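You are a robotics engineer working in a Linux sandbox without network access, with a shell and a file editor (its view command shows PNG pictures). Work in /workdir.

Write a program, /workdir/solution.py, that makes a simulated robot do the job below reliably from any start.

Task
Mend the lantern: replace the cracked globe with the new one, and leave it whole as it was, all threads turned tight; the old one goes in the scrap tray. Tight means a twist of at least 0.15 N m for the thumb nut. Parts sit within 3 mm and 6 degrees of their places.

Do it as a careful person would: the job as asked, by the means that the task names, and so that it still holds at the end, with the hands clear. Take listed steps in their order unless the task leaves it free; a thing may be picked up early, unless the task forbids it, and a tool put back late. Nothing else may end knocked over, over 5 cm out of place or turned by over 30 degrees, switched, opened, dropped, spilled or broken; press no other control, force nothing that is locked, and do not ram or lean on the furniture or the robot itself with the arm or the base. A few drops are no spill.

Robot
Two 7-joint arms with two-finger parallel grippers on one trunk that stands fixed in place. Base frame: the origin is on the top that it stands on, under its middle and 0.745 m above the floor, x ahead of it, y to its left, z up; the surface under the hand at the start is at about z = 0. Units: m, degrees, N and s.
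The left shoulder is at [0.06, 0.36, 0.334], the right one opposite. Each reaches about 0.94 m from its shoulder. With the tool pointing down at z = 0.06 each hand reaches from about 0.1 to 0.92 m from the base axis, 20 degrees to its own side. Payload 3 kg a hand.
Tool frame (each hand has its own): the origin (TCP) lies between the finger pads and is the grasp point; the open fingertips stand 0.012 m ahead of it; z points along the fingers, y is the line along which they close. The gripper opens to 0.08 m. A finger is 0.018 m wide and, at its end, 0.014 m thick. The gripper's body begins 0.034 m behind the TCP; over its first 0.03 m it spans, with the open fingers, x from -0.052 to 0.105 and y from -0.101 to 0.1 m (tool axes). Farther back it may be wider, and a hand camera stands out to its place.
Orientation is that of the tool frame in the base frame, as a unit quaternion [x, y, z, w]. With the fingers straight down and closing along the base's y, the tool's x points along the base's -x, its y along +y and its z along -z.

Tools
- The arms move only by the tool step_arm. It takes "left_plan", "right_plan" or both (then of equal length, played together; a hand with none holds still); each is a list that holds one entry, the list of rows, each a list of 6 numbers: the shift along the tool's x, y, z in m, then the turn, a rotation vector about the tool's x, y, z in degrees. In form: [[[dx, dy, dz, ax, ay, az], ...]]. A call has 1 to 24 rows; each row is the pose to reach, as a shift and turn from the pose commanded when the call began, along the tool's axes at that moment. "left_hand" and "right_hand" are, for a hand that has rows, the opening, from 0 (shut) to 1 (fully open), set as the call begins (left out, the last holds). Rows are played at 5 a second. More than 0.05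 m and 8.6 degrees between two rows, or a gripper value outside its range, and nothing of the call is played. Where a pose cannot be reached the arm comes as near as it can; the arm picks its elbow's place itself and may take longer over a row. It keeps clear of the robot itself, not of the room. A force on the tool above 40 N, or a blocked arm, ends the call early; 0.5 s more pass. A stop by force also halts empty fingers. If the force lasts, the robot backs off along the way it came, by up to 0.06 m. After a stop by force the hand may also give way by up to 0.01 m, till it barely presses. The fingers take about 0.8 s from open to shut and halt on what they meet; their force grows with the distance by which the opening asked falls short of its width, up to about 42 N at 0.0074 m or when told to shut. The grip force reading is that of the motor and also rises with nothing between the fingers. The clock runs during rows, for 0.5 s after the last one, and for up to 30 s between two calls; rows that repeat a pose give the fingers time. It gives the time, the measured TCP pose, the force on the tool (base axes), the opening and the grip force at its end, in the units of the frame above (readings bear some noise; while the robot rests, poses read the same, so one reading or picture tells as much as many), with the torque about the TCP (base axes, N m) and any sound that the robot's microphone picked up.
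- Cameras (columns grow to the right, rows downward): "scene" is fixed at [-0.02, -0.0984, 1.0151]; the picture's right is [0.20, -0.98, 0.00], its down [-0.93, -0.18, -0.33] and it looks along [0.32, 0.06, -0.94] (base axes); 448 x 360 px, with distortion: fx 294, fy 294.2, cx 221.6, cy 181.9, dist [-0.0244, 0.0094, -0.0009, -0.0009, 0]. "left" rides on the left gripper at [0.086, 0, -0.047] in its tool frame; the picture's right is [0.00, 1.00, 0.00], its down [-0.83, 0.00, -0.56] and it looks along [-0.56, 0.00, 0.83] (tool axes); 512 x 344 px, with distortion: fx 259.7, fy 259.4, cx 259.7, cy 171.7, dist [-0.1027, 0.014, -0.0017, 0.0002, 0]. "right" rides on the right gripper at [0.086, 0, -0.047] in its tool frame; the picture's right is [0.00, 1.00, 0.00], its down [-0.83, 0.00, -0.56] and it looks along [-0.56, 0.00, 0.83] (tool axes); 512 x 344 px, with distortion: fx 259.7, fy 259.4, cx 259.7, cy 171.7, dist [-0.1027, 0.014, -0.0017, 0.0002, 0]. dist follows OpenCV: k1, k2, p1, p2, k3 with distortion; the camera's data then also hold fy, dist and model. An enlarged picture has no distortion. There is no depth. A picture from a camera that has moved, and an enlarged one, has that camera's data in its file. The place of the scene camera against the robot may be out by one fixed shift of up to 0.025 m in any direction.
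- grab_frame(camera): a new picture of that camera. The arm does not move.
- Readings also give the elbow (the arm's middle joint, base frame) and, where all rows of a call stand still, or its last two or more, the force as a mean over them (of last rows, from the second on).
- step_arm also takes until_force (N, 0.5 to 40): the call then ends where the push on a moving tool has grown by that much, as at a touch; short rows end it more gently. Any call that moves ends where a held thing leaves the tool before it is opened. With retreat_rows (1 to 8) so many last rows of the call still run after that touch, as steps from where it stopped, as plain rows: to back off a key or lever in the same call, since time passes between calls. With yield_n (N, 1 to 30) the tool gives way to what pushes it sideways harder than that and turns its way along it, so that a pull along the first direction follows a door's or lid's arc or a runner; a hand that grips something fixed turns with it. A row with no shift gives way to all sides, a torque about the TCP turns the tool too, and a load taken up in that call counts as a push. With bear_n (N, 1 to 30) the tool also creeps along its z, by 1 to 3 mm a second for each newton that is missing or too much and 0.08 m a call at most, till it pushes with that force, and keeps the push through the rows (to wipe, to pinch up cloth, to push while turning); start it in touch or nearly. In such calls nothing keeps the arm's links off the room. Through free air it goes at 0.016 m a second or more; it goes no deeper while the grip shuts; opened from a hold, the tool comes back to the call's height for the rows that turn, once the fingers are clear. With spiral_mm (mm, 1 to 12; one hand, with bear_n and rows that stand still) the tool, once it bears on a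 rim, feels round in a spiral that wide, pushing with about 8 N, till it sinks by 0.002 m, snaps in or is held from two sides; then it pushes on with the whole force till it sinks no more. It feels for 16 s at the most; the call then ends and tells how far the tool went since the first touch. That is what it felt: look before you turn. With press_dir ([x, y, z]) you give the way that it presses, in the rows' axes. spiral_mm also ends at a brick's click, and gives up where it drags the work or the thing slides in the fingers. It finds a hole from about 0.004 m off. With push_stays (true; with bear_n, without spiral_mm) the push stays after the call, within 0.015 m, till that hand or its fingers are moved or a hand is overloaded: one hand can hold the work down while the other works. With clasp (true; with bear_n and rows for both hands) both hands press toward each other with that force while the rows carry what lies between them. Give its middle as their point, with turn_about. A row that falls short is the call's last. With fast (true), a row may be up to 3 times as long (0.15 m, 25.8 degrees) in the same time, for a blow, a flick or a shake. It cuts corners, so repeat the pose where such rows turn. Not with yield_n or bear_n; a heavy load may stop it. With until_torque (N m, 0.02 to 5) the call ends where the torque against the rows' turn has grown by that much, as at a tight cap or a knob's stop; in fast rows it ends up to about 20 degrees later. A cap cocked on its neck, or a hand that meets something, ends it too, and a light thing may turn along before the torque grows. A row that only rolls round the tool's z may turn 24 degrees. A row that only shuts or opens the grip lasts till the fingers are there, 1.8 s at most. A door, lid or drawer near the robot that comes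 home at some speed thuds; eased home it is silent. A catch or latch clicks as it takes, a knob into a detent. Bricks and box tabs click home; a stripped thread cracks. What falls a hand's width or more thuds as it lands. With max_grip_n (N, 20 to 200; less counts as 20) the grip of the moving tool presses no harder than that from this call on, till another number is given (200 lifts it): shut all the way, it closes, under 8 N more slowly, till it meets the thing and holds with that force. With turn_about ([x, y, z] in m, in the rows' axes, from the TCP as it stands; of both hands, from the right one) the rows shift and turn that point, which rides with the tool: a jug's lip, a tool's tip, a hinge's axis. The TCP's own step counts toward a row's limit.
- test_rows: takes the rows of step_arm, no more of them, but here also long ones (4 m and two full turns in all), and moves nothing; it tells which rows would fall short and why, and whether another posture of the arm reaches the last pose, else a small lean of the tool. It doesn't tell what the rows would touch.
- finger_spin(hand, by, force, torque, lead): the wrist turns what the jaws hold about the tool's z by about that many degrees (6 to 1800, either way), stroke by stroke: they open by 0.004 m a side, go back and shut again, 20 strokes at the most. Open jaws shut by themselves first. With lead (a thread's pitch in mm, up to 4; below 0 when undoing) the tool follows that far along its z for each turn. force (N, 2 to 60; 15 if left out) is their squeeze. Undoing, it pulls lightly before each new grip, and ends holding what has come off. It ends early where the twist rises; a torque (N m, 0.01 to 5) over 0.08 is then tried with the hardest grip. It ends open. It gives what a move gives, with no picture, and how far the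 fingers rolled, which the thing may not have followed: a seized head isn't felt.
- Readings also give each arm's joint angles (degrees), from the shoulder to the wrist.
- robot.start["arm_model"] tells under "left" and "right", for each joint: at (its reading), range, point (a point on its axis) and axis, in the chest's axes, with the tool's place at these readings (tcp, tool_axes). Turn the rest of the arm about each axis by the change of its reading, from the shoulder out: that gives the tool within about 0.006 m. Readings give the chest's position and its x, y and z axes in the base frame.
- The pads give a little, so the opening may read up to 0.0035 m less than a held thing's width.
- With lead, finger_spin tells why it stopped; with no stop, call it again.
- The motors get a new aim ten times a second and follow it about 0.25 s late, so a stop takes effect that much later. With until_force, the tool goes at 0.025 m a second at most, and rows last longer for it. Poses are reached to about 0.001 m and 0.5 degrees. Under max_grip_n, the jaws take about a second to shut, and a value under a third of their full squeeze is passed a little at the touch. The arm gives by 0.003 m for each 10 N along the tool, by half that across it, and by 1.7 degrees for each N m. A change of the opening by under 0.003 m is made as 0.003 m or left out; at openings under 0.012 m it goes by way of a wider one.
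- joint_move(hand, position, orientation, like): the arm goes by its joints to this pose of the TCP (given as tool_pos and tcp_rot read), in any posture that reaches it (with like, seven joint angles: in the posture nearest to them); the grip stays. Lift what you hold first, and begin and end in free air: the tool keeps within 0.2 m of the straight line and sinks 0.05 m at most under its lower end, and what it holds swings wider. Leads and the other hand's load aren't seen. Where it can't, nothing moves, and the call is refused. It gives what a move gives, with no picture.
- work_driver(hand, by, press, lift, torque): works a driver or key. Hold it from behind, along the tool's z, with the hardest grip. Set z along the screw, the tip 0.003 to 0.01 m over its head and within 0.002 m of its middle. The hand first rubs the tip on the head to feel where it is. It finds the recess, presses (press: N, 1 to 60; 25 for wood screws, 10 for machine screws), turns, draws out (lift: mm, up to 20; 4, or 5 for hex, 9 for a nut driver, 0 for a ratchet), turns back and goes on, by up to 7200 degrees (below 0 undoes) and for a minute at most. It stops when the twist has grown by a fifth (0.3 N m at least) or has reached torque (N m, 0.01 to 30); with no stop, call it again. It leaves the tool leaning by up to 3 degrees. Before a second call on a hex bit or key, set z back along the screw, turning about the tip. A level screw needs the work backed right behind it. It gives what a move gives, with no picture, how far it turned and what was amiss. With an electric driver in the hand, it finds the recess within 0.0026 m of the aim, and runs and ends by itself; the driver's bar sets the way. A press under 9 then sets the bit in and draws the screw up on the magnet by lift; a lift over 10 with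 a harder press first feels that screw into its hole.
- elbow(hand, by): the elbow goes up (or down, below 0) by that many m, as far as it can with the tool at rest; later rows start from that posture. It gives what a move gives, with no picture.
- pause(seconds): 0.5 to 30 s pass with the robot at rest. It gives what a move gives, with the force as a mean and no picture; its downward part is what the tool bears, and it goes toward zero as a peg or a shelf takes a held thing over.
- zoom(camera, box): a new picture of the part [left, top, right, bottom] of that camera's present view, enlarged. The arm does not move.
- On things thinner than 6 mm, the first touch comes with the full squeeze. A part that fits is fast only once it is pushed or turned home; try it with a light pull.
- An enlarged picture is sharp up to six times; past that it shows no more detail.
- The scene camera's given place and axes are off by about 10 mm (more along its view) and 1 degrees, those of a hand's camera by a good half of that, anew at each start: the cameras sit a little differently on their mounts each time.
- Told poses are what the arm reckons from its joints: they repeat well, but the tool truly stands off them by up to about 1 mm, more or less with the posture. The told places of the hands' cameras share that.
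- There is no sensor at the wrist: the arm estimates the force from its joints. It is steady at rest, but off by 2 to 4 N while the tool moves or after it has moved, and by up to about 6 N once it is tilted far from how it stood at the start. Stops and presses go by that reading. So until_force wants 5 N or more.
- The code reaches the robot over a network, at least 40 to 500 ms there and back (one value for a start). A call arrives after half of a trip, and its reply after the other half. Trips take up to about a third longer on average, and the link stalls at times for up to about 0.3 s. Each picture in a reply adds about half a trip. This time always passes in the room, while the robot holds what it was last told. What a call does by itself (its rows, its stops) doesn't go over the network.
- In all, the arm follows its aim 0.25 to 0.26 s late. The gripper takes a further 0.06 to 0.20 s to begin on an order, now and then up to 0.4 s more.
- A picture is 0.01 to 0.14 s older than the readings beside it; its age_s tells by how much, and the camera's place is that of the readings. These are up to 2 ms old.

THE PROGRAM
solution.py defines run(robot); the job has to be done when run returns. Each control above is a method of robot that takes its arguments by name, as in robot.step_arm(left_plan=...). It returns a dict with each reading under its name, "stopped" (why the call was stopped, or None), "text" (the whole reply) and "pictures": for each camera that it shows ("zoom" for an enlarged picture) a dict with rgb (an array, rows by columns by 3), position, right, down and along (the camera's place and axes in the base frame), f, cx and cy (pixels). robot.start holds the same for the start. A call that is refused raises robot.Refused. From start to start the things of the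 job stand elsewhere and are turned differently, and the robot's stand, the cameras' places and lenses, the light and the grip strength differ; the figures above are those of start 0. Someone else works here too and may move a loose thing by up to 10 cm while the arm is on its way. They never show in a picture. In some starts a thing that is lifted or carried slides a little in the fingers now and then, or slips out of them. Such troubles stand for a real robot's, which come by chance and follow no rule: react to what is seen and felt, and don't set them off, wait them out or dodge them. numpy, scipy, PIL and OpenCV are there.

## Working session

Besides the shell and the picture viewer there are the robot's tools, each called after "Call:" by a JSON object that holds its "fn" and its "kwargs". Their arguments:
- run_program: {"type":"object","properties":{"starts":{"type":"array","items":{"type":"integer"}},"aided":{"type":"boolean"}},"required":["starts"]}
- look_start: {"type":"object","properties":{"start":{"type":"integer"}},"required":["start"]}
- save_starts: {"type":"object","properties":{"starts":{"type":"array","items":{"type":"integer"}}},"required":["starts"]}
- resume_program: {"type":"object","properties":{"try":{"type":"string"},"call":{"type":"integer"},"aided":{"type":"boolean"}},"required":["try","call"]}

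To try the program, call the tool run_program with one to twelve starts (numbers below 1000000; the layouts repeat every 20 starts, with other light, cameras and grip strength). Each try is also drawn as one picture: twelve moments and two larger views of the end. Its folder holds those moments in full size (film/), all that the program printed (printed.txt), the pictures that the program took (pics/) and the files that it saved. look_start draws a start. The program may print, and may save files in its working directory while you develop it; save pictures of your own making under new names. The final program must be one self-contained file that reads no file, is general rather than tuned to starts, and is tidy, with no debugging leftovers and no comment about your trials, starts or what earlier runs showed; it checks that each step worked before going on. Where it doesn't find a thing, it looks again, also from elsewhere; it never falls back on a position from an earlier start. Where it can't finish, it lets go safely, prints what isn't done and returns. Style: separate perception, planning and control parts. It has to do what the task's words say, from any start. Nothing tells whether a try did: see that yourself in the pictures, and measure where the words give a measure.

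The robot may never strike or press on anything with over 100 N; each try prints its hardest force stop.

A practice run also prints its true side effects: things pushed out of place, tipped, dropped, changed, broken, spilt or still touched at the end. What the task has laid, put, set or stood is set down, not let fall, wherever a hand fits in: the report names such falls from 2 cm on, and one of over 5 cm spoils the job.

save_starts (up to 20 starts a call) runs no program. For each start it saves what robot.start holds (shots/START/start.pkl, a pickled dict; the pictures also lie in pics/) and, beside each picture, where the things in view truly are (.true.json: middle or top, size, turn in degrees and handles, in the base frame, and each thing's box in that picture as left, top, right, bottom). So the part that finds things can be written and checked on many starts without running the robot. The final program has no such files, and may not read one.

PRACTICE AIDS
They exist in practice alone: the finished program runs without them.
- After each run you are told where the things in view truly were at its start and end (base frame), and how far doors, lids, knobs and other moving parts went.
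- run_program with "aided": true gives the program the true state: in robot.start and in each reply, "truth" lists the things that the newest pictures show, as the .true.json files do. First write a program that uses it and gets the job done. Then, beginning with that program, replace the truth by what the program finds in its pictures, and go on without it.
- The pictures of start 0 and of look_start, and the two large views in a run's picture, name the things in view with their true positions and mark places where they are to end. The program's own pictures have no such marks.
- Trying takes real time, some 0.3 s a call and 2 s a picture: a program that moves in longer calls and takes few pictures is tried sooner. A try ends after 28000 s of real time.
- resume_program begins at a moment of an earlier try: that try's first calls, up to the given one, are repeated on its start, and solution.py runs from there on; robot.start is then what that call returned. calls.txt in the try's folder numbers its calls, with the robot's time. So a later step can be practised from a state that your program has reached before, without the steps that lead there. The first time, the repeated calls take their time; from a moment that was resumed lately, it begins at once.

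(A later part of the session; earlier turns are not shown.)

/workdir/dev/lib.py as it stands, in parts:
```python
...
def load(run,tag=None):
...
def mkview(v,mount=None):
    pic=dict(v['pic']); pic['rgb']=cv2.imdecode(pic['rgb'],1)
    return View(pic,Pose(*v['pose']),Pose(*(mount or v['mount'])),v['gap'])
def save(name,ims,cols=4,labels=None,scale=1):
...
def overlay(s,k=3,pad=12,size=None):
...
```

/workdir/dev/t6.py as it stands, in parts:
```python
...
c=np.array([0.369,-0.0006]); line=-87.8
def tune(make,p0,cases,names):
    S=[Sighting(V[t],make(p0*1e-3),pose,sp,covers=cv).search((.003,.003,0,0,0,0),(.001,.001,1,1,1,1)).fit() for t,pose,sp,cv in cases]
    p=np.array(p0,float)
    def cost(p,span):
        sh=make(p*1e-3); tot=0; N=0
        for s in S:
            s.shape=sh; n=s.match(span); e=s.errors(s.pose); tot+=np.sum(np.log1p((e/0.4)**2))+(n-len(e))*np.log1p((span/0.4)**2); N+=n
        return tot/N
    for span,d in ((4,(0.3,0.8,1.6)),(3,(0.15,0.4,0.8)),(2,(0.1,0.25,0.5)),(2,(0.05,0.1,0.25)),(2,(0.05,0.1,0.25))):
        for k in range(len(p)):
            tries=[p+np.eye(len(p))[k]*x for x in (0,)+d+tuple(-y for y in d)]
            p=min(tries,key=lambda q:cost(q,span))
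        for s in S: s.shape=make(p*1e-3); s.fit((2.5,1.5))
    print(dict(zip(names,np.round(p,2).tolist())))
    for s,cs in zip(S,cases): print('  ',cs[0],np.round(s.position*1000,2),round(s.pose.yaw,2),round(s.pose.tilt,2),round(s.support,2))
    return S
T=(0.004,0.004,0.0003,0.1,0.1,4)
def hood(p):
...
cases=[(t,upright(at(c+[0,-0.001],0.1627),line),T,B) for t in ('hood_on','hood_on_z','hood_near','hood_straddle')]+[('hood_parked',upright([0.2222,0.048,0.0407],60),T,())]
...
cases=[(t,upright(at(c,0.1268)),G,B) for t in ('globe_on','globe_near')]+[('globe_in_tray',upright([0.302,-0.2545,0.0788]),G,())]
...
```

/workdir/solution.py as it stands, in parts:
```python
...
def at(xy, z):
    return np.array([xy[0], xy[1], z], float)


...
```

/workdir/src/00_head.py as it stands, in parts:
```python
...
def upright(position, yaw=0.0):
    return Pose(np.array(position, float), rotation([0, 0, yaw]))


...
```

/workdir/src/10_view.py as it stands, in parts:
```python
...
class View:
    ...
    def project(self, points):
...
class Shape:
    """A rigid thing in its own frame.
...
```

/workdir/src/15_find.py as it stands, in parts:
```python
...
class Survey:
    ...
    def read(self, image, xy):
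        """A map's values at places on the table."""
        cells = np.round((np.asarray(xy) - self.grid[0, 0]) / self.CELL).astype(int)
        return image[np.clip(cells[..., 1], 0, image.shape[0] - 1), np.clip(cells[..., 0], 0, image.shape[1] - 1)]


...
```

View /workdir/my/a.png

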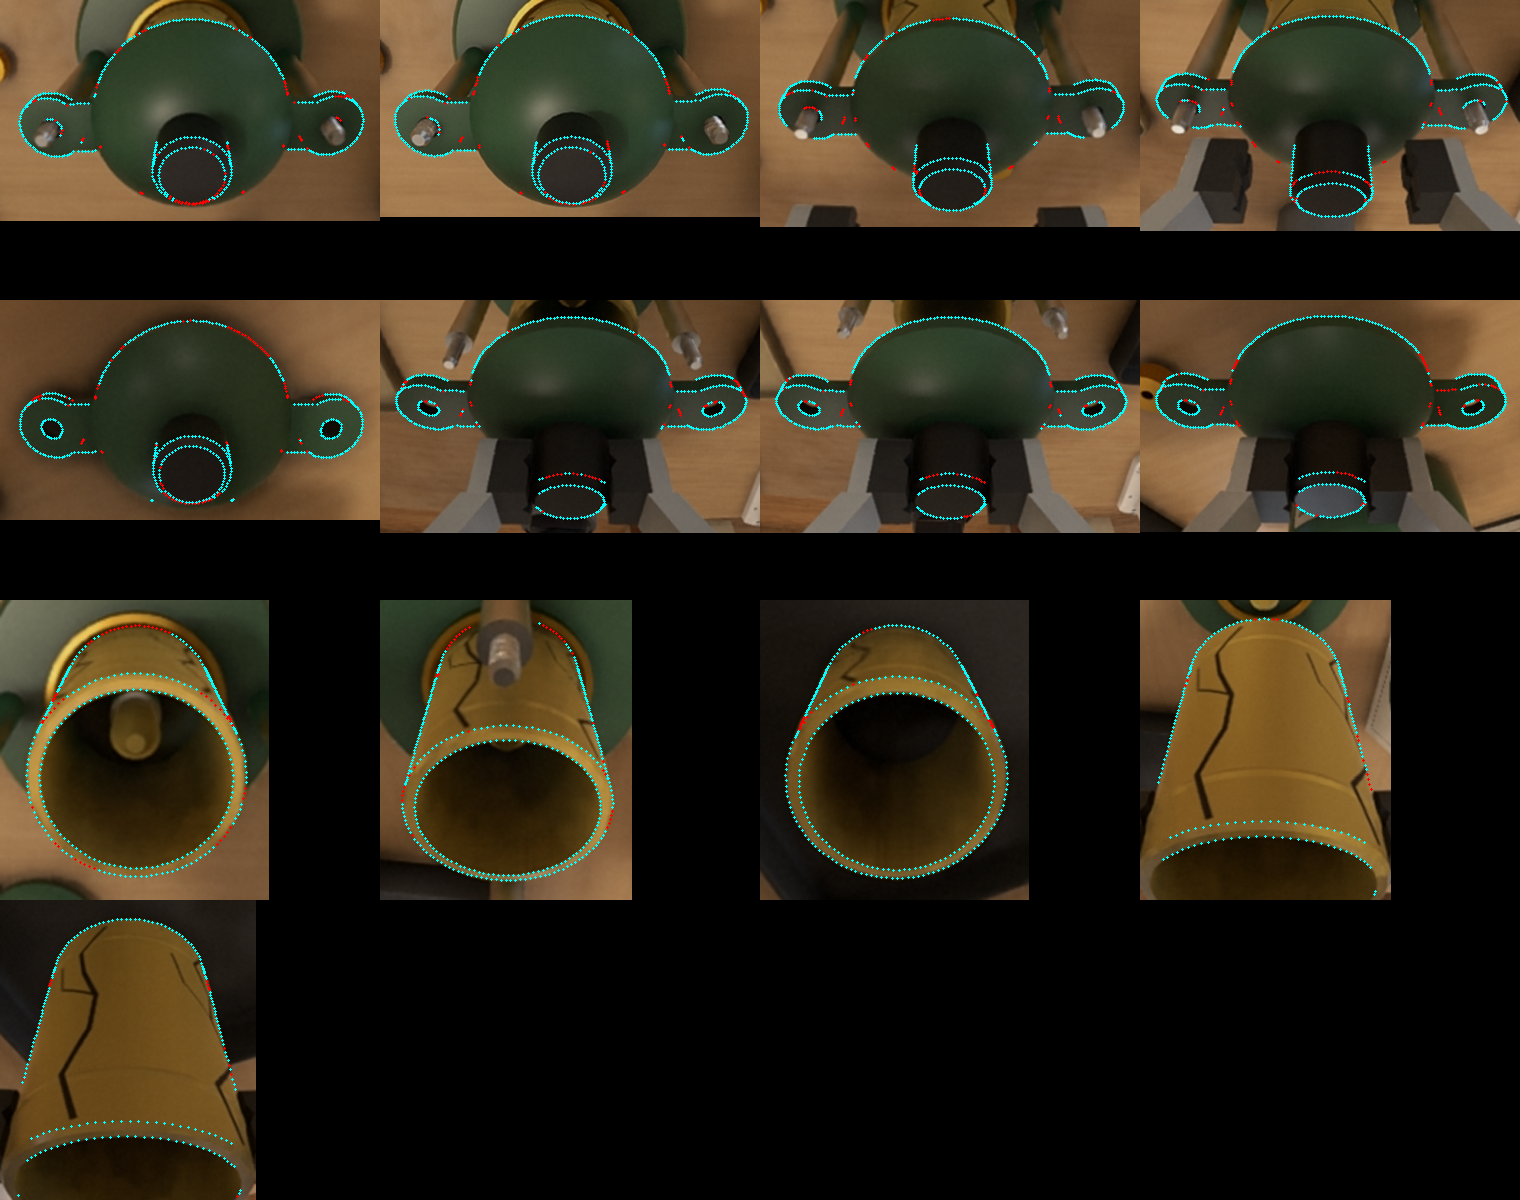

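```bash
cd /workdir && ls runs/011_start9 runs/014_start109; cat dev/e5.py; cat runs/011_start9/printed.txt | cut -c1-230 | tail -50; cat > dev/t7.py <<'EOF'
from dev.lib import *
ims=[]
for r in ('014_start109','014_start101','014_start104'):
    for v in load(r):
        if v['tag'] in('spot','parked'):
            w=mkview(v); p=v['pose'][0]-[0,0,0.001] if v['tag']=='spot' else at(v['pose'][0],0.014)
            q=w.project(p-[0,0,0.005]); ims.append(cv2.resize(cv2.getRectSubPix(w.rgb,(100,90),tuple(map(float,q))),None,fx=3.5,fy=3.5,interpolation=cv2.INTER_CUBIC))
save('my/a.png',ims,4)
EOF
python3 -m dev.t7
```

```text
runs/011_start9:
calls.txt
film
film.png
pics
printed.txt
solution.py
views.pkl

runs/014_start109:
calls.txt
cp_nutsoff.pkl
film
film.png
log.txt
pics
printed.txt
solution.py
views.pkl

def run(robot):
    arms=resumed(robot); a=arms['right']
    DBG['quiet']=True
    assert a.gap>0.028
    yn=84; H=0.0045; A=28
    def see(tag,c,spans=(9,4,1.5)):
        DBG['tag']=tag
        v=a.look(circle(c,0.017)); s=Sighting(v,c,(NUT_RADIUS,NUT_BORE),spans=spans)
        p,R=a.pose
        print(tag,'sup %.2f'%s.support,'world',s.centre,'tool',np.round(R.T@(s.centre-p)*1000,2),'F',a.force,'Tz',a.reading('ft_torque')[2])
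        return s
    c=np.array([0.3668,-0.0625,0.1465])
    a.move(a.goal(c+UP*H,yn+A),turn=12,settle=2); a.trim()
    for k in range(7):
        DBG['tag']='open'
        v=a.look(circle(c,0.022)); s=sight_rings(v,c,(NUT_RADIUS,NUT_BORE),0.005); c=s.centre; print('open',s.support,c)
        a.aim=a.pose[0]; a.move(a.goal(c+UP*H),settle=1)
        a.grip(0); T=[]; y0=truth(a,'lantern base')[0]['yaw']
        for d in range(14):
            a.move(a.goal(a.aim-UP*0.001*4/360,a.yaw-4))
            b=truth(a,'lantern base')[0]; n=min(truth(a,'thumb nut'),key=lambda o:o['centre'][1])
            T.append((round(a.yaw),a.reading('ft_torque')[2],b['yaw'],wrap(n['yaw']-b['yaw'])))
            if abs(b['yaw']-y0)>7: break
        print(T, a.force, a.reply['clock'])
        if abs(b['yaw']-y0)>7: break
        a.move(a.goal(c+UP*H,yn+A),turn=23,wait=2,settle=1,opening=0.031); a.trim()
    r=robot.pause(seconds=1); print(r['text'])
    a.grip(0.031); show(a,'thumb nut','lantern base'); print(a.reply['text'])
    a.move(a.goal(a.aim+UP*0.08)); a.look()
open 0.9736842105263158 [ 0.3664 -0.0621  0.1462]
[(108, -0.16, -96.0, 130.0), (104, -0.26, -96.0, 126.0), (100, -0.2, -96.0, 122.0), (96, -0.24, -96.0, 118.0), (92, -0.19, -96.0, 114.0), (88, -0.13, -96.0, 110.0), (84, -0.19, -96.0, 106.0), (80, -0.23, -96.0, 102.0), (76, -0.13,
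open 0.9802631578947368 [ 0.3664 -0.0626  0.1462]
[(108, -0.07, -96.0, 73.0), (104, -0.17, -96.0, 69.0), (100, -0.14, -96.0, 65.0), (96, -0.15, -96.0, 61.0), (92, -0.21, -96.0, 57.0), (88, -0.04, -96.0, 53.0), (84, 0.06, -96.0, 49.0), (80, -0.1, -97.0, 46.0), (76, -0.16, -97.0, 4
open 0.9802631578947368 [ 0.3658 -0.063   0.1459]
[(108, -0.09, -97.0, 17.0), (104, 0.17, -98.0, 15.0), (100, -0.07, -102.0, 15.0), (96, 0.05, -106.0, 14.0)] [-3.6  4.3 -0.2] 467.2
clock: 469.0
left_tool_pos: [0.3396, 0.6189, 0.4502]
left_tcp_rot: [-0.344, 0.939, 0.0, 0.002]
left_ft_force: [-0.4, -1.1, 1.8]
left_mean force: [-0.5, -1.16, 1.81]
left_ft_torque: [0.16, 0.12, -0.02]
left_finger_gap: 0.08
left_grasp_force: 0.0
left_joint angles: [-14.6, -35.5, -21.7, 132.5, -12.6, 81.0, 9.7]
left_elbow: [-0.0652, 0.359, 0.6358]
right_tool_pos: [0.3647, -0.0626, 0.1505]
right_tcp_rot: [0.744, -0.668, -0.002, -0.004]
right_ft_force: [-4.1, 4.1, -0.1]
right_mean force: [-3.89, 4.11, -0.1]
right_ft_torque: [0.08, -0.05, 0.05]
right_finger_gap: 0.0237
right_grasp_force: 44.3
right_joint angles: [22.9, -1.1, 21.5, 151.8, 1.4, 28.8, -52.9]
right_elbow: [0.113, -0.3048, 0.6519]
chest position: [-0.0, -0.0002, 0.334]
chest axes: [[1.0, 0.0, 0.0], [0.0, 1.0, 0.0], [0.0, 0.0, 1.0]]
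   truth  base [0.379, -0.014, 0.071] -106.0 t0 | b nut [0.392, 0.032, 0.139] -106.0 t0 | b nut [0.366, -0.06, 0.139] -92.0 t0
clock: 470.1
left_tool_pos: [0.3396, 0.6189, 0.4502]
left_tcp_rot: [-0.344, 0.939, 0.0, 0.002]
left_ft_force: [-0.5, -1.2, 1.8]
left_mean force: [-0.5, -1.15, 1.82]
left_ft_torque: [0.16, 0.1, -0.01]
left_finger_gap: 0.08
left_grasp_force: 0.0
left_joint angles: [-14.6, -35.5, -21.7, 132.5, -12.6, 81.0, 9.7]
left_elbow: [-0.0652, 0.359, 0.6358]
right_tool_pos: [0.3661, -0.0631, 0.1502]
right_tcp_rot: [0.741, -0.672, -0.002, -0.004]
right_ft_force: [-1.3, 1.1, 0.0]
right_mean force: [-2.22, 1.98, 0.11]
right_ft_torque: [0.02, -0.07, -0.26]
right_finger_gap: 0.0307
right_grasp_force: 0.0
right_joint angles: [22.8, -1.1, 21.4, 151.7, 1.3, 28.8, -52.5]
right_elbow: [0.114, -0.305, 0.6511]
right joints allow a turn about the tool's z of: [170.0, -150.0]
chest position: [-0.0, -0.0002, 0.334]
chest axes: [[1.0, 0.0, 0.0], [0.0, 1.0, 0.0], [0.0, 0.0, 1.0]]
```

View /workdir/my/a.png

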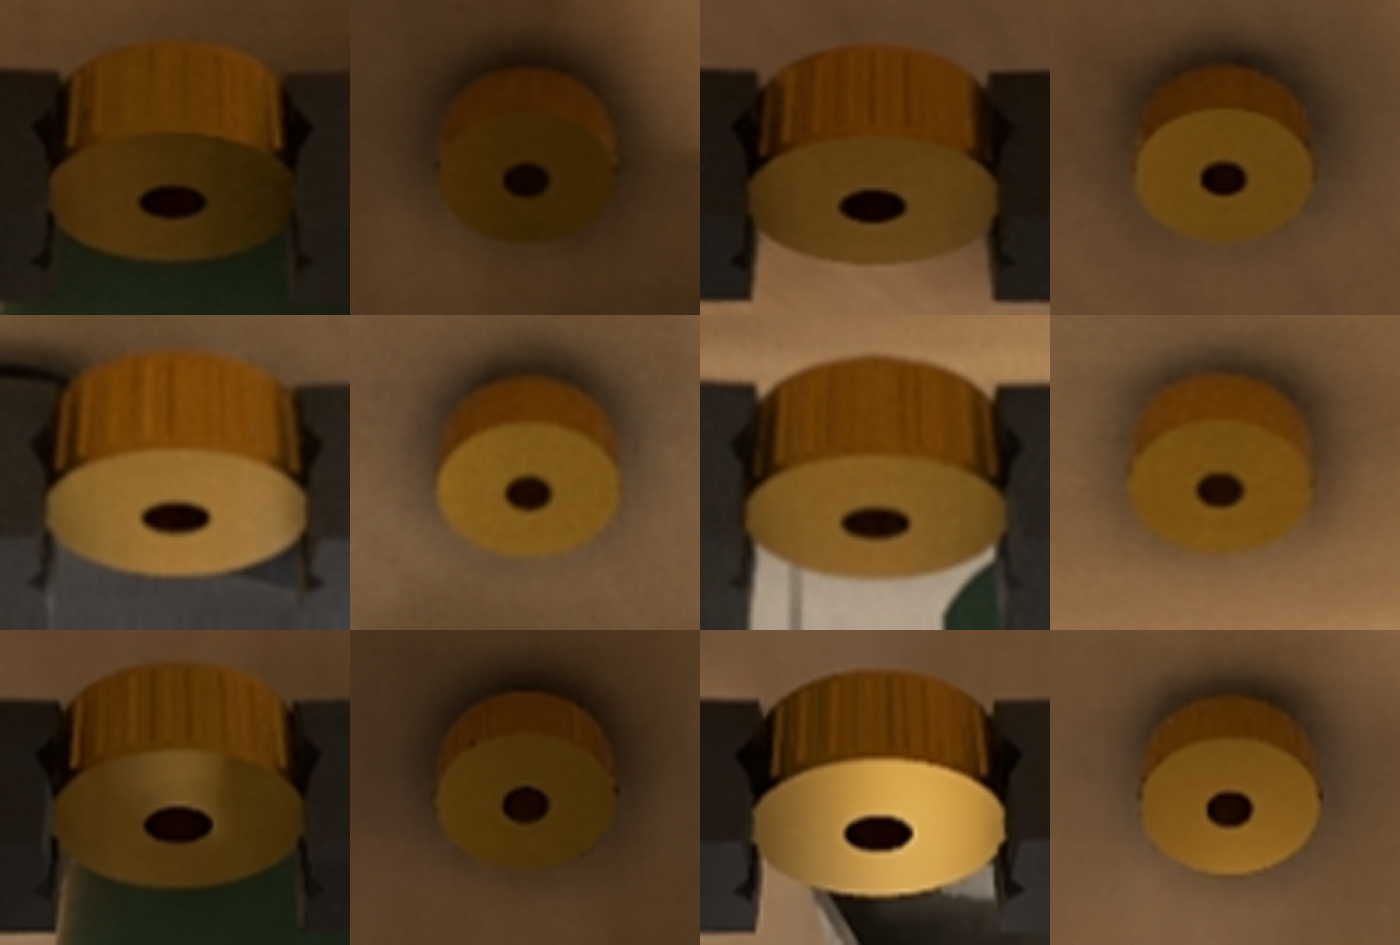

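```bash
cd /workdir && python3 - <<'EOF'
s=open('dev/t6.py').read()
a=s.index('def tune'); b=s.index('T=(0.004')
open('dev/t7.py','w').write('from dev.lib import *\n'+s[a:b]+'''
V={};cases=[]
G=(0.004,0.004,0.001,0.1,0.1,0)
for r in ('014_start109','014_start101','014_start104'):
    for v in load(r):
        if v['tag'] in('spot','parked'):
            t=r[-3:]+v['tag']+str(v['n']); V[t]=mkview(v); p=v['pose'][0]-[0,0,0.001] if v['tag']=='spot' else at(v['pose'][0],0.014)
            cases.append((t,upright(p),G,())); print(t,np.round(p*1000,1))
def nut(p):
    r,b,h=p
    return Shape(rings=[(0,0,r),(0,0,b),(0,-h,r)],bodies=[(0,[(-h,r),(0,r)])],spacing=0.00065)
S=tune(nut,np.array([12.53,3.26,14]),cases,'r b h'.split())
save('my/a.png',[overlay(s,size=(300,260)) for s in S],4)
''')
EOF
python3 -m dev.t7
```

```text
109spot76 [349.  127.9  63.8]
109parked77 [350.3 128.9  14. ]
109spot88 [206.  -47.4  63.3]
109parked89 [205.9 -48.2  14. ]
101spot84 [334.5 -48.1  63.9]
101parked85 [334.  -47.4  14. ]
101spot100 [381.8   0.6  63.8]
101parked101 [382.7   0.3  14. ]
104spot75 [174.9 -63.9  63.8]
104parked76 [174.2 -63.8  14. ]
104spot87 [429.5  79.7  64.2]
104parked88 [429.9  80.4  14. ]
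{'r': 12.53, 'b': 3.21, 'h': 14.85}
   109spot76 [348.76 127.22  63.36] 0.0 0.04 0.7
   109parked77 [350.52 128.39  13.53] -0.0 0.06 0.78
   109spot88 [205.56 -47.81  63.34] -0.0 0.03 0.71
   109parked89 [205.61 -48.31  13.37] 0.0 0.05 0.84
   101spot84 [334.61 -48.2   63.61] -0.0 0.1 0.76
   101parked85 [334.25 -47.94  12.98] -0.0 0.03 0.81
   101spot100 [383.78   0.7   63.04] 0.0 0.1 0.76
   101parked101 [382.76  -0.32  12.72] -0.0 0.01 0.82
   104spot75 [175.16 -63.21  63.43] -0.0 0.02 0.67
   104parked76 [174.27 -63.26  13.66] -0.0 0.03 0.82
   104spot87 [429.77  79.86  64.43] -0.0 0.02 0.68
   104parked88 [430.55  80.01  13.48] 0.0 0.03 0.8
```

View /workdir/my/a.png

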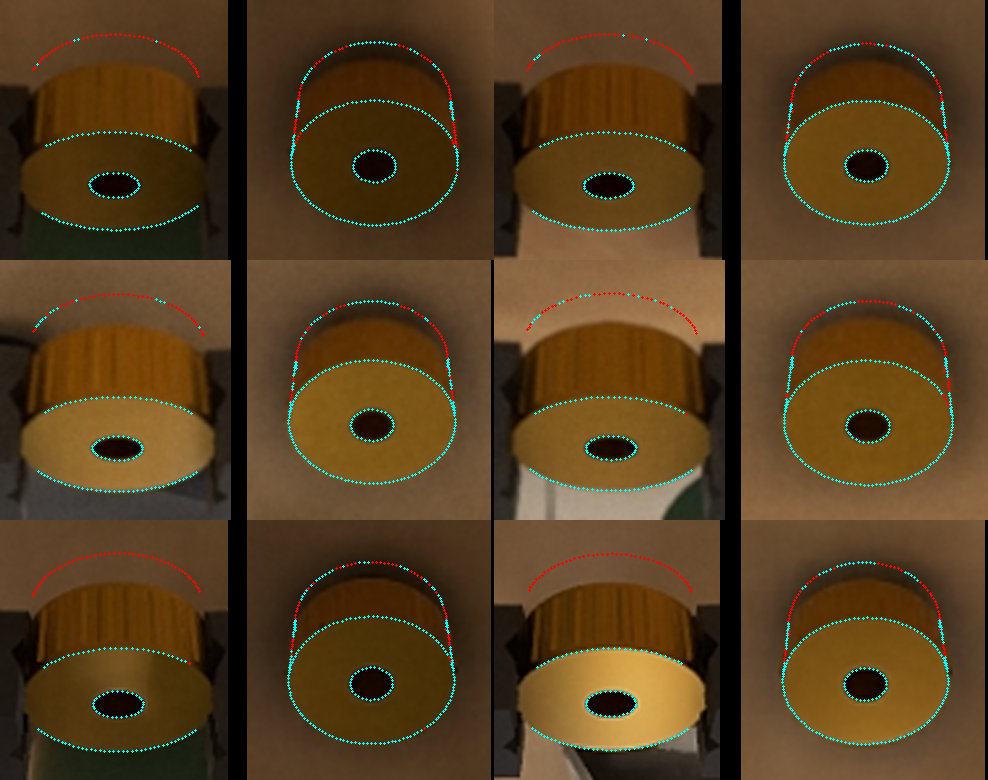

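```bash
cd /workdir && sed -i 's/\[12.53,3.26,14\]/[12.53,3.26,10]/' dev/t7.py && python3 -m dev.t7 | tail -13; cat shots/9/pics/*scene*.true.json | head -c 3000; ls shots/9/pics; sed -n 1,12p runs/014_start109/calls.txt; grep -n "nut 0\|overview" runs/014_start109/log.txt | head -40
```

```text
{'r': 12.53, 'b': 3.21, 'h': 10.0}
   109spot76 [348.77 127.73  63.63] 0.0 0.11 0.99
   109parked77 [350.5  128.33  13.48] -0.0 0.04 0.87
   109spot88 [205.65 -47.63  63.44] -0.0 0.07 1.0
   109parked89 [205.53 -48.48  13.18] -0.0 0.03 0.96
   101spot84 [334.62 -48.12  63.65] -0.0 0.12 0.99
   101parked85 [334.31 -47.85  13.1 ] -0.0 0.04 0.93
   101spot100 [382.35   0.72  63.71] -0.0 0.13 1.0
   101parked101 [382.48  -0.32  13.01] -0.0 0.05 0.95
   104spot75 [175.15 -63.44  63.3 ] 0.0 0.05 0.99
   104parked76 [174.26 -63.13  13.8 ] -0.0 0.03 0.92
   104spot87 [429.76  79.71  64.34] -0.0 0.05 1.0
   104parked88 [430.55  79.97  13.43] -0.0 0.02 0.94
{"time_s": 0.0, "things": [{"name": "lantern base", "centre": [0.373, -0.001, 0.071], "size": [0.12, 0.12, 0.141], "yaw": -92.0, "tilt": 0, "foot_top_z": [0.0, 0.141], "box": [223, 189, 274, 242]}, {"name": "new globe", "centre": [0.255, 0.252, 0.042], "size": [0.056, 0.056, 0.075], "yaw": -175.0, "tilt": 0, "foot_top_z": [0.004, 0.079], "box": [117, 222, 147, 257]}, {"name": "lantern hood", "centre": [0.373, -0.001, 0.143], "size": [0.118, 0.068, 0.041], "yaw": -92.0, "tilt": 0, "foot_top_z": [0.122, 0.163], "box": [225, 183, 276, 212]}, {"name": "thumb nut", "centre": [0.375, 0.047, 0.139], "size": [0.025, 0.025, 0.014], "yaw": -92.0, "tilt": 0, "foot_top_z": [0.132, 0.146], "box": [224, 184, 236, 197]}, {"name": "thumb nut", "centre": [0.371, -0.049, 0.139], "size": [0.025, 0.025, 0.014], "yaw": -92.0, "tilt": 0, "foot_top_z": [0.132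, 0.146], "box": [267, 193, 279, 206]}, {"name": "cracked globe", "centre": [0.373, -0.001, 0.09], "size": [0.056, 0.056, 0.075], "yaw": -92.0, "tilt": 0, "foot_top_z": [0.052, 0.127], "box": [237, 205, 262, 222]}, {"name": "scrap tray", "top": [0.301, -0.254, 0.004], "size": [0.162, 0.142], "yaw": -95.0}, {"name": "leaflet", "centre": [0.575, 0.03, 0.133], "size": [0.42, 0.193, 0.265], "yaw": -90.0, "tilt": 0, "foot_top_z": [0.0, 0.265], "box": [164, 52, 355, 194]}]}000_left.json
000_left.png
000_left.true.json
000_right.json
000_right.png
000_right.true.json
000_scene.json
000_scene.png
000_scene.true.json
1 0.9 s step_arm
2 5.0 s joint_move
3 6.7 s joint_move
4 7.8 s step_arm
5 7.9 s grab_frame
6 9.9 s step_arm
7 9.9 s grab_frame
8 11.9 s step_arm
9 12.0 s grab_frame
10 15.2 s step_arm
11 15.3 s zoom
12 17.5 s step_arm
7:nut 0 0.88 [ 0.3701 -0.0495  0.1457] tool [ 0.  -0.1 29.8] yaw -126 [-0.9 -0.3  1.4] 25.7
8:nut 0 0.92 [ 0.37   -0.0496  0.1457] tool [-0.   0.3  5. ] yaw -126 [-0.2 -0.3  0.4] 27.2
9:nut 0 0.94 [ 0.3699 -0.0497  0.146 ] tool [-0.5 -0.2  5.6] yaw -126 [-0.3  0.2  1. ] 31.0
10:nut 0 0.92 [ 0.3699 -0.0497  0.1462] tool [0.1 0.4 5.6] yaw -127 [-0.6 -0.3  0.9] 35.1
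11:nut 0 0.96 [ 0.3696 -0.0499  0.1464] tool [0.1 0.  5.5] yaw -128 [-0.2  2.   0.5] 38.9
12:nut 0 0.91 [ 0.3698 -0.0505  0.1465] tool [-1.   0.2  5.9] yaw -128 [-0.4 -0.6 -0.2] 43.1
13:nut 0 0.95 [ 0.3693 -0.0505  0.1468] tool [-0.3 -0.1  5.5] yaw -129 [-0.2  0.1  0.6] 49.1
14:nut 0 0.93 [ 0.3699 -0.0509  0.1469] tool [-0.3  0.6  5.1] yaw -130 [ 0.1 -0.6  0.4] 53.3
15:nut 0 0.95 [ 0.3696 -0.0511  0.1471] tool [-0.2 -0.1  5.1] yaw -130 [-2.1  0.  -0.7] 57.7
16:nut 0 0.95 [ 0.3696 -0.0514  0.1472] tool [-0.2  0.   5.7] yaw -130 [-0.8  0.1  0. ] 63.5
17:overview [(0.93, array([ 0.3689, -0.0512,  0.1476])), (0.97, array([0.3736, 0.0445, 0.1457]))] 0.09587942901175979
18:nut 0 0.86 [ 0.3695 -0.0514  0.1477] tool [ 0.   0.4 30. ] yaw -131 [-1.4  0.   0.3] 71.5
19:nut 0 0.94 [ 0.3693 -0.0513  0.1475] tool [ 0.1 -0.   5.6] yaw -131 [-0.7  0.4  1.6] 73.0
20:nut 0 0.92 [ 0.3693 -0.0513  0.1477] tool [-0.7 -0.   5.4] yaw -132 [-2.   0.4  0.4] 77.3
21:nut 0 0.95 [ 0.3696 -0.0514  0.148 ] tool [-0.1  0.1  5.4] yaw -133 [-0.4 -0.4  0.6] 81.5
22:nut 0 0.93 [ 0.3694 -0.0515  0.1483] tool [ 0.4 -0.1  5.6] yaw -134 [-0.9 -0.6  0.1] 85.9
23:nut 0 0.95 [ 0.3686 -0.0516  0.1482] tool [-0.7  0.1  5.8] yaw -135 [-1.1 -0.5  0.8] 90.3
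24:nut 0 0.95 [ 0.3693 -0.052   0.1486] tool [-0.2  0.3  5.7] yaw -134 [-0.5  1.   0.1] 94.5
25:nut 0 0.93 [ 0.3689 -0.0522  0.149 ] tool [-0.3  0.1  4.7] yaw -136 [0.  0.7 0.9] 98.8
26:nut 0 0.95 [ 0.3687 -0.0522  0.1492] tool [ 0.1 -0.4  5.7] yaw -137 [-0.2  1.   0. ] 104.5
27:nut 0 0.95 [ 0.3688 -0.0525  0.1494] tool [-0.3 -0.   5.7] yaw -138 [-1.1 -0.6  0.1] 108.7
28:overview [(0.95, array([ 0.3687, -0.0525,  0.1495])), (0.99, array([0.3731, 0.0434, 0.1457]))] 0.09606185003977791
29:nut 0 0.95 [ 0.3686 -0.0526  0.1495] tool [ 0.8 -0.3 30.3] yaw -138 [-0.2 -0.6  1. ] 117.0
30:nut 0 0.95 [ 0.3686 -0.0524  0.1497] tool [-0.2  0.2  5.5] yaw -138 [-0.4  0.3  1.1] 118.6
31:nut 0 0.95 [ 0.3686 -0.0525  0.1499] tool [-0.7 -0.   5.2] yaw -139 [-0.9  0.2 -0.1] 123.0
32:nut 0 0.93 [ 0.3687 -0.0529  0.1502] tool [-0.1  0.2  5.7] yaw -140 [ 0.1 -0.5  0.4] 129.2
33:nut 0 0.95 [ 0.3687 -0.0529  0.1504] tool [0.6 0.1 5.5] yaw -141 [-0.6 -0.2  0.6] 133.8
34:nut 0 0.97 [ 0.3676 -0.0532  0.1506] tool [-1.  -0.3  5.7] yaw -141 [-0.9 -0.2  0.1] 138.4
35:nut 0 0.95 [ 0.3675 -0.0536  0.1509] tool [-0.7 -0.2  4.6] yaw -141 [-1.4 -0.6 -0.3] 145.1
36:nut 0 0.97 [ 0.3681 -0.0542  0.1512] tool [-0.2  0.9  5.1] yaw -141 [-2.  -0.6  0.9] 151.9
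37:overview [(0.94, array([ 0.3677, -0.054 ,  0.1515])), (0.98, array([0.3706, 0.0415, 0.1455]))] 0.09556052756606748
49:overview [(0.95, array([ 0.3689, -0.0517,  0.1511])), (0.99, array([0.3684, 0.0445, 0.1475]))] 0.09616068544914146
60:overview [(0.93, array([ 0.3698, -0.0501,  0.1508])), (0.97, array([0.3685, 0.046 , 0.1494]))] 0.09617420604784084
74:overview [(0.88, array([ 0.3713, -0.0491,  0.1508])), (0.98, array([0.3682, 0.047 , 0.1516]))] 0.09619887223131954
82:nut 0 0.93 [ 0.3715 -0.0484  0.1512] tool [ 1.1 -0.5 29.9] yaw -136 [-1.7  0.  -0.2] 332.3
83:nut 0 0.94 [ 0.3713 -0.0485  0.151 ] tool [-0.5  0.3  5.5] yaw -136 [-1.3 -1.   0.7] 333.7
84:nut 0 0.93 [ 0.3713 -0.0488  0.1515] tool [-0.1 -0.1  5.6] yaw -136 [-1.3 -1.1 -0.7] 338.3
85:nut 0 0.95 [ 0.3713 -0.0488  0.1518] tool [-0.1  0.2  5.4] yaw -136 [-0.2 -1.1  0.1] 343.1
86:nut 0 0.94 [ 0.3714 -0.0486  0.1519] tool [-0.1 -0.2  6.4] yaw -136 [-1.3  0.4  0.3] 347.8
87:nut 0 0.93 [ 0.3713 -0.0487  0.1516] tool [-0.1 -0.4 30. ] yaw -136 [-0.9 -0.4 -0.4] 349.2
```

```bash
cd /workdir && python3 - <<'EOF'
import json,glob,numpy as np
for s in range(20):
    T={}
    for f in glob.glob(f'shots/{s}/pics/*.true.json'):
        for o in json.load(open(f))['things']: T[o['name']]=o
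    g=lambda n:np.array((T[n].get('centre') or T[n].get('top'))[:2]) if n in T else np.full(2,np.nan)
    L,R=np.array([.06,.36]),np.array([.06,-.36])
    c=g('lantern base'); y=np.radians(T['lantern base']['yaw']) if 'lantern base' in T else 0; u=0.048*np.array([np.cos(y),np.sin(y)])
    d=lambda p,B:round(float(np.linalg.norm(p-B)),2)
    print(s,'lant',c,T.get('lantern base',{}).get('yaw'),'L',sorted([d(c+u,L),d(c-u,L)]),'R',sorted([d(c+u,R),d(c-u,R)]),'| new',g('new globe'),d(g('new globe'),L),d(g('new globe'),R),'| scrap',g('scrap tray'),d(g('scrap tray'),L),d(g('scrap tray'),R), sorted(set(T)-{'lantern base','new globe','scrap tray','lantern hood','thumb nut','cracked globe','leaflet'}))
EOF
cat dev/e4.py; cat > dev/t5.py <<'EOF'
from dev.lib import *
ims=[]
for r in (100,103,104,107): ims+=[mkview(v).rgb for v in load(f'013_start{r}')]
save('my/a.png',ims,3)
EOF
python3 -m dev.t5
```

```text
0 lant [ 0.147 -0.097] -145.0 L [0.45, 0.49] R [0.24, 0.32] | new [0.246 0.237] 0.22 0.63 | scrap [ 0.305 -0.3  ] 0.7 0.25 ['blue pyjama shorts', 'small tier']
1 lant [0.145 0.04 ] -111.0 L [0.29, 0.37] R [0.36, 0.46] | new [0.342 0.221] 0.31 0.65 | scrap [ 0.246 -0.189] 0.58 0.25 ['blue pyjama shorts', 'parts tray']
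2 lant [0.382 0.002] -80.0 L [0.44, 0.52] R [0.46, 0.52] | new [0.211 0.204] 0.22 0.58 | scrap [ 0.328 -0.2  ] 0.62 0.31 ['folded grey shorts', 'folded red shorts', 'small tier']
3 lant [ 0.194 -0.117] -170.0 L [0.49, 0.5] R [0.25, 0.31] | new [0.227 0.069] 0.34 0.46 | scrap [ 0.246 -0.327] 0.71 0.19 ['small tier']
4 lant [ 0.206 -0.2  ] -55.0 L [0.53, 0.62] R [0.21, 0.23] | new [0.258 0.1  ] 0.33 0.5 | scrap [ 0.291 -0.405] 0.8 0.24 ['blue pyjama shorts', 'folded grey shorts', 'folded red shorts', 'small tier']
5 lant [ 0.355 -0.013] -60.0 L [0.43, 0.52] R [0.44, 0.47] | new [0.343 0.171] 0.34 0.6 | scrap [ 0.28  -0.227] 0.63 0.26 ['parts tray', 'small tier']
6 lant [ 0.31  -0.005] -47.0 L [0.4, 0.49] R [0.43, 0.45] | new [0.225 0.221] 0.22 0.6 | scrap [ 0.336 -0.206] 0.63 0.32 ['folded grey shorts', 'folded red shorts', 'parts tray']
7 lant [0.224 0.066] -127.0 L [0.32, 0.36] R [0.41, 0.5] | new [0.239 0.301] 0.19 0.68 | scrap [ 0.257 -0.166] 0.56 0.28 ['blue pyjama shorts', 'parts tray']
8 lant [0.261 0.012] -100.0 L [0.37, 0.44] R [0.38, 0.47] | new [0.247 0.302] 0.2 0.69 | scrap [ 0.366 -0.218] 0.65 0.34 ['parts tray']
9 lant [ 0.373 -0.001] -92.0 L [0.44, 0.51] R [0.44, 0.51] | new [0.255 0.252] 0.22 0.64 | scrap [ 0.301 -0.254] 0.66 0.26 []
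10 lant [ 0.224 -0.097] -108.0 L [0.45, 0.52] R [0.26, 0.36] | new [0.33  0.112] 0.37 0.54 | scrap [ 0.273 -0.294] 0.69 0.22 ['small tier']
11 lant [0.268 0.085] -127.0 L [0.33, 0.36] R [0.44, 0.54] | new [0.34  0.258] 0.3 0.68 | scrap [ 0.25  -0.151] 0.55 0.28 ['blue pyjama shorts']
12 lant [ 0.192 -0.103] -117.0 L [0.45, 0.52] R [0.24, 0.34] | new [0.219 0.186] 0.24 0.57 | scrap [ 0.3   -0.311] 0.71 0.24 ['small tier']
13 lant [ 0.292 -0.058] -49.0 L [0.43, 0.53] R [0.37, 0.39] | new [0.278 0.1  ] 0.34 0.51 | scrap [ 0.29  -0.342] 0.74 0.23 ['parts tray', 'small tier']
14 lant [ 0.36  -0.098] -121.0 L [0.53, 0.57] R [0.35, 0.44] | new [0.254 0.124] 0.31 0.52 | scrap [ 0.279 -0.3  ] 0.7 0.23 ['blue pyjama shorts', 'parts tray', 'small tier']
15 lant [ 0.334 -0.014] -111.0 L [0.44, 0.49] R [0.4, 0.49] | new [0.257 0.24 ] 0.23 0.63 | scrap [ 0.351 -0.295] 0.72 0.3 []
16 lant [ 0.254 -0.038] -133.0 L [0.43, 0.46] R [0.33, 0.42] | new [0.272 0.168] 0.29 0.57 | scrap [ 0.293 -0.287] 0.69 0.24 ['folded grey shorts', 'folded red shorts']
17 lant [ 0.255 -0.122] -88.0 L [0.48, 0.57] R [0.27, 0.35] | new [0.266 0.186] 0.27 0.58 | scrap [ 0.274 -0.33 ] 0.72 0.22 ['parts tray', 'small tier']
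18 lant [0.313 0.046] -123.0 L [0.39, 0.42] R [0.43, 0.53] | new [0.217 0.238] 0.2 0.62 | scrap [ 0.327 -0.233] 0.65 0.3 ['blue pyjama shorts', 'parts tray']
19 lant [ 0.235 -0.069] -80.0 L [0.42, 0.51] R [0.3, 0.38] | new [0.245 0.117] 0.31 0.51 | scrap [ 0.31  -0.263] 0.67 0.27 []

def run(robot):
    arms=resumed(robot); a=arms['right']
    DBG['quiet']=True
    assert a.gap<0.025
    yn=a.yaw; H=0.0055; A=42
    def see(tag,c,spans=(9,4,1.5)):
        DBG['tag']=tag
        v=a.look(circle(c,0.017)); s=Sighting(v,c,(NUT_RADIUS,NUT_BORE),spans=spans)
        p,R=a.pose
        print(tag,'sup %.2f'%s.support,'world',s.centre,'tool',np.round(R.T@(s.centre-p)*1000,2),'F',a.force,'Tz',a.reading('ft_torque')[2])
        return s
    stud=np.array([0.3735,-0.0553])
    for dy in (A,):
        a.move(a.goal(None,yn+dy),settle=2); a.trim()
        DBG['tag']='stud'; a.look(circle(at(stud,0.148),0.026))
    s=see('held',a.pose[0]-UP*0.0042); off=s.centre-a.pose[0]
    a.move(a.goal(at(stud,0.157)-off),step=0.01,settle=2); a.trim()
    f0=a.force
    for z in (0.155,0.1535,0.152,0.151):
        a.move(a.goal(at(stud,z)-off),settle=1); print('down',z,a.pose[0]+off,a.force-f0)
    a.move(a.goal(a.aim-UP*0.00025,yn-A),turn=12,settle=1); print('turned',a.pose[0]+off,a.force-f0); show(a,'thumb nut','lantern base')
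    c=see('held',a.pose[0]+off).centre
    for k in range(40):
        a.move(a.goal(c+UP*H,yn+A),turn=23,wait=2,settle=1,opening=0.031); a.trim()
        s=see(f'open{k}',c)
        if s.support<0.5: return
        c=s.centre
        if length(c[:2]-a.pose[0][:2])>0.0008:
            a.aim=a.pose[0]; a.move(a.goal(c+UP*H),settle=1)
        if c[2]<0.1466: break
        st=a.move(a.goal(a.aim-UP*0.001*A/180,yn-A),turn=23,wait=3,opening=0,until_torque=0.25)
        if k%3==0: show(a,'thumb nut','lantern base')
        c=c-UP*0.001*A/180
    print('CHECKPOINT',a.reply['clock'],c)
    for k in range(4):
        a.grip(0); T=[]
        for d in range(12):
            a.move(a.goal(a.aim-UP*0.001*7/360,a.yaw-7))
            b=truth(a,'lantern base')[0]; n=truth(a,'thumb nut')[-1]
            T.append((a.reading('ft_torque')[2],b['yaw'],wrap(n['yaw']-b['yaw'])))
            if abs(b['yaw']+89)>14: break
        print(T)
        if abs(b['yaw']+89)>14: break
        a.move(a.goal(c+UP*H,yn+A),turn=23,wait=2,settle=1,opening=0.031); a.trim()
        c=see('open',c).centre
        a.aim=a.pose[0]; a.move(a.goal(c+UP*H),settle=1)
    a.grip(0.031); show(a,'thumb nut','lantern base'); see('end',c)
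```

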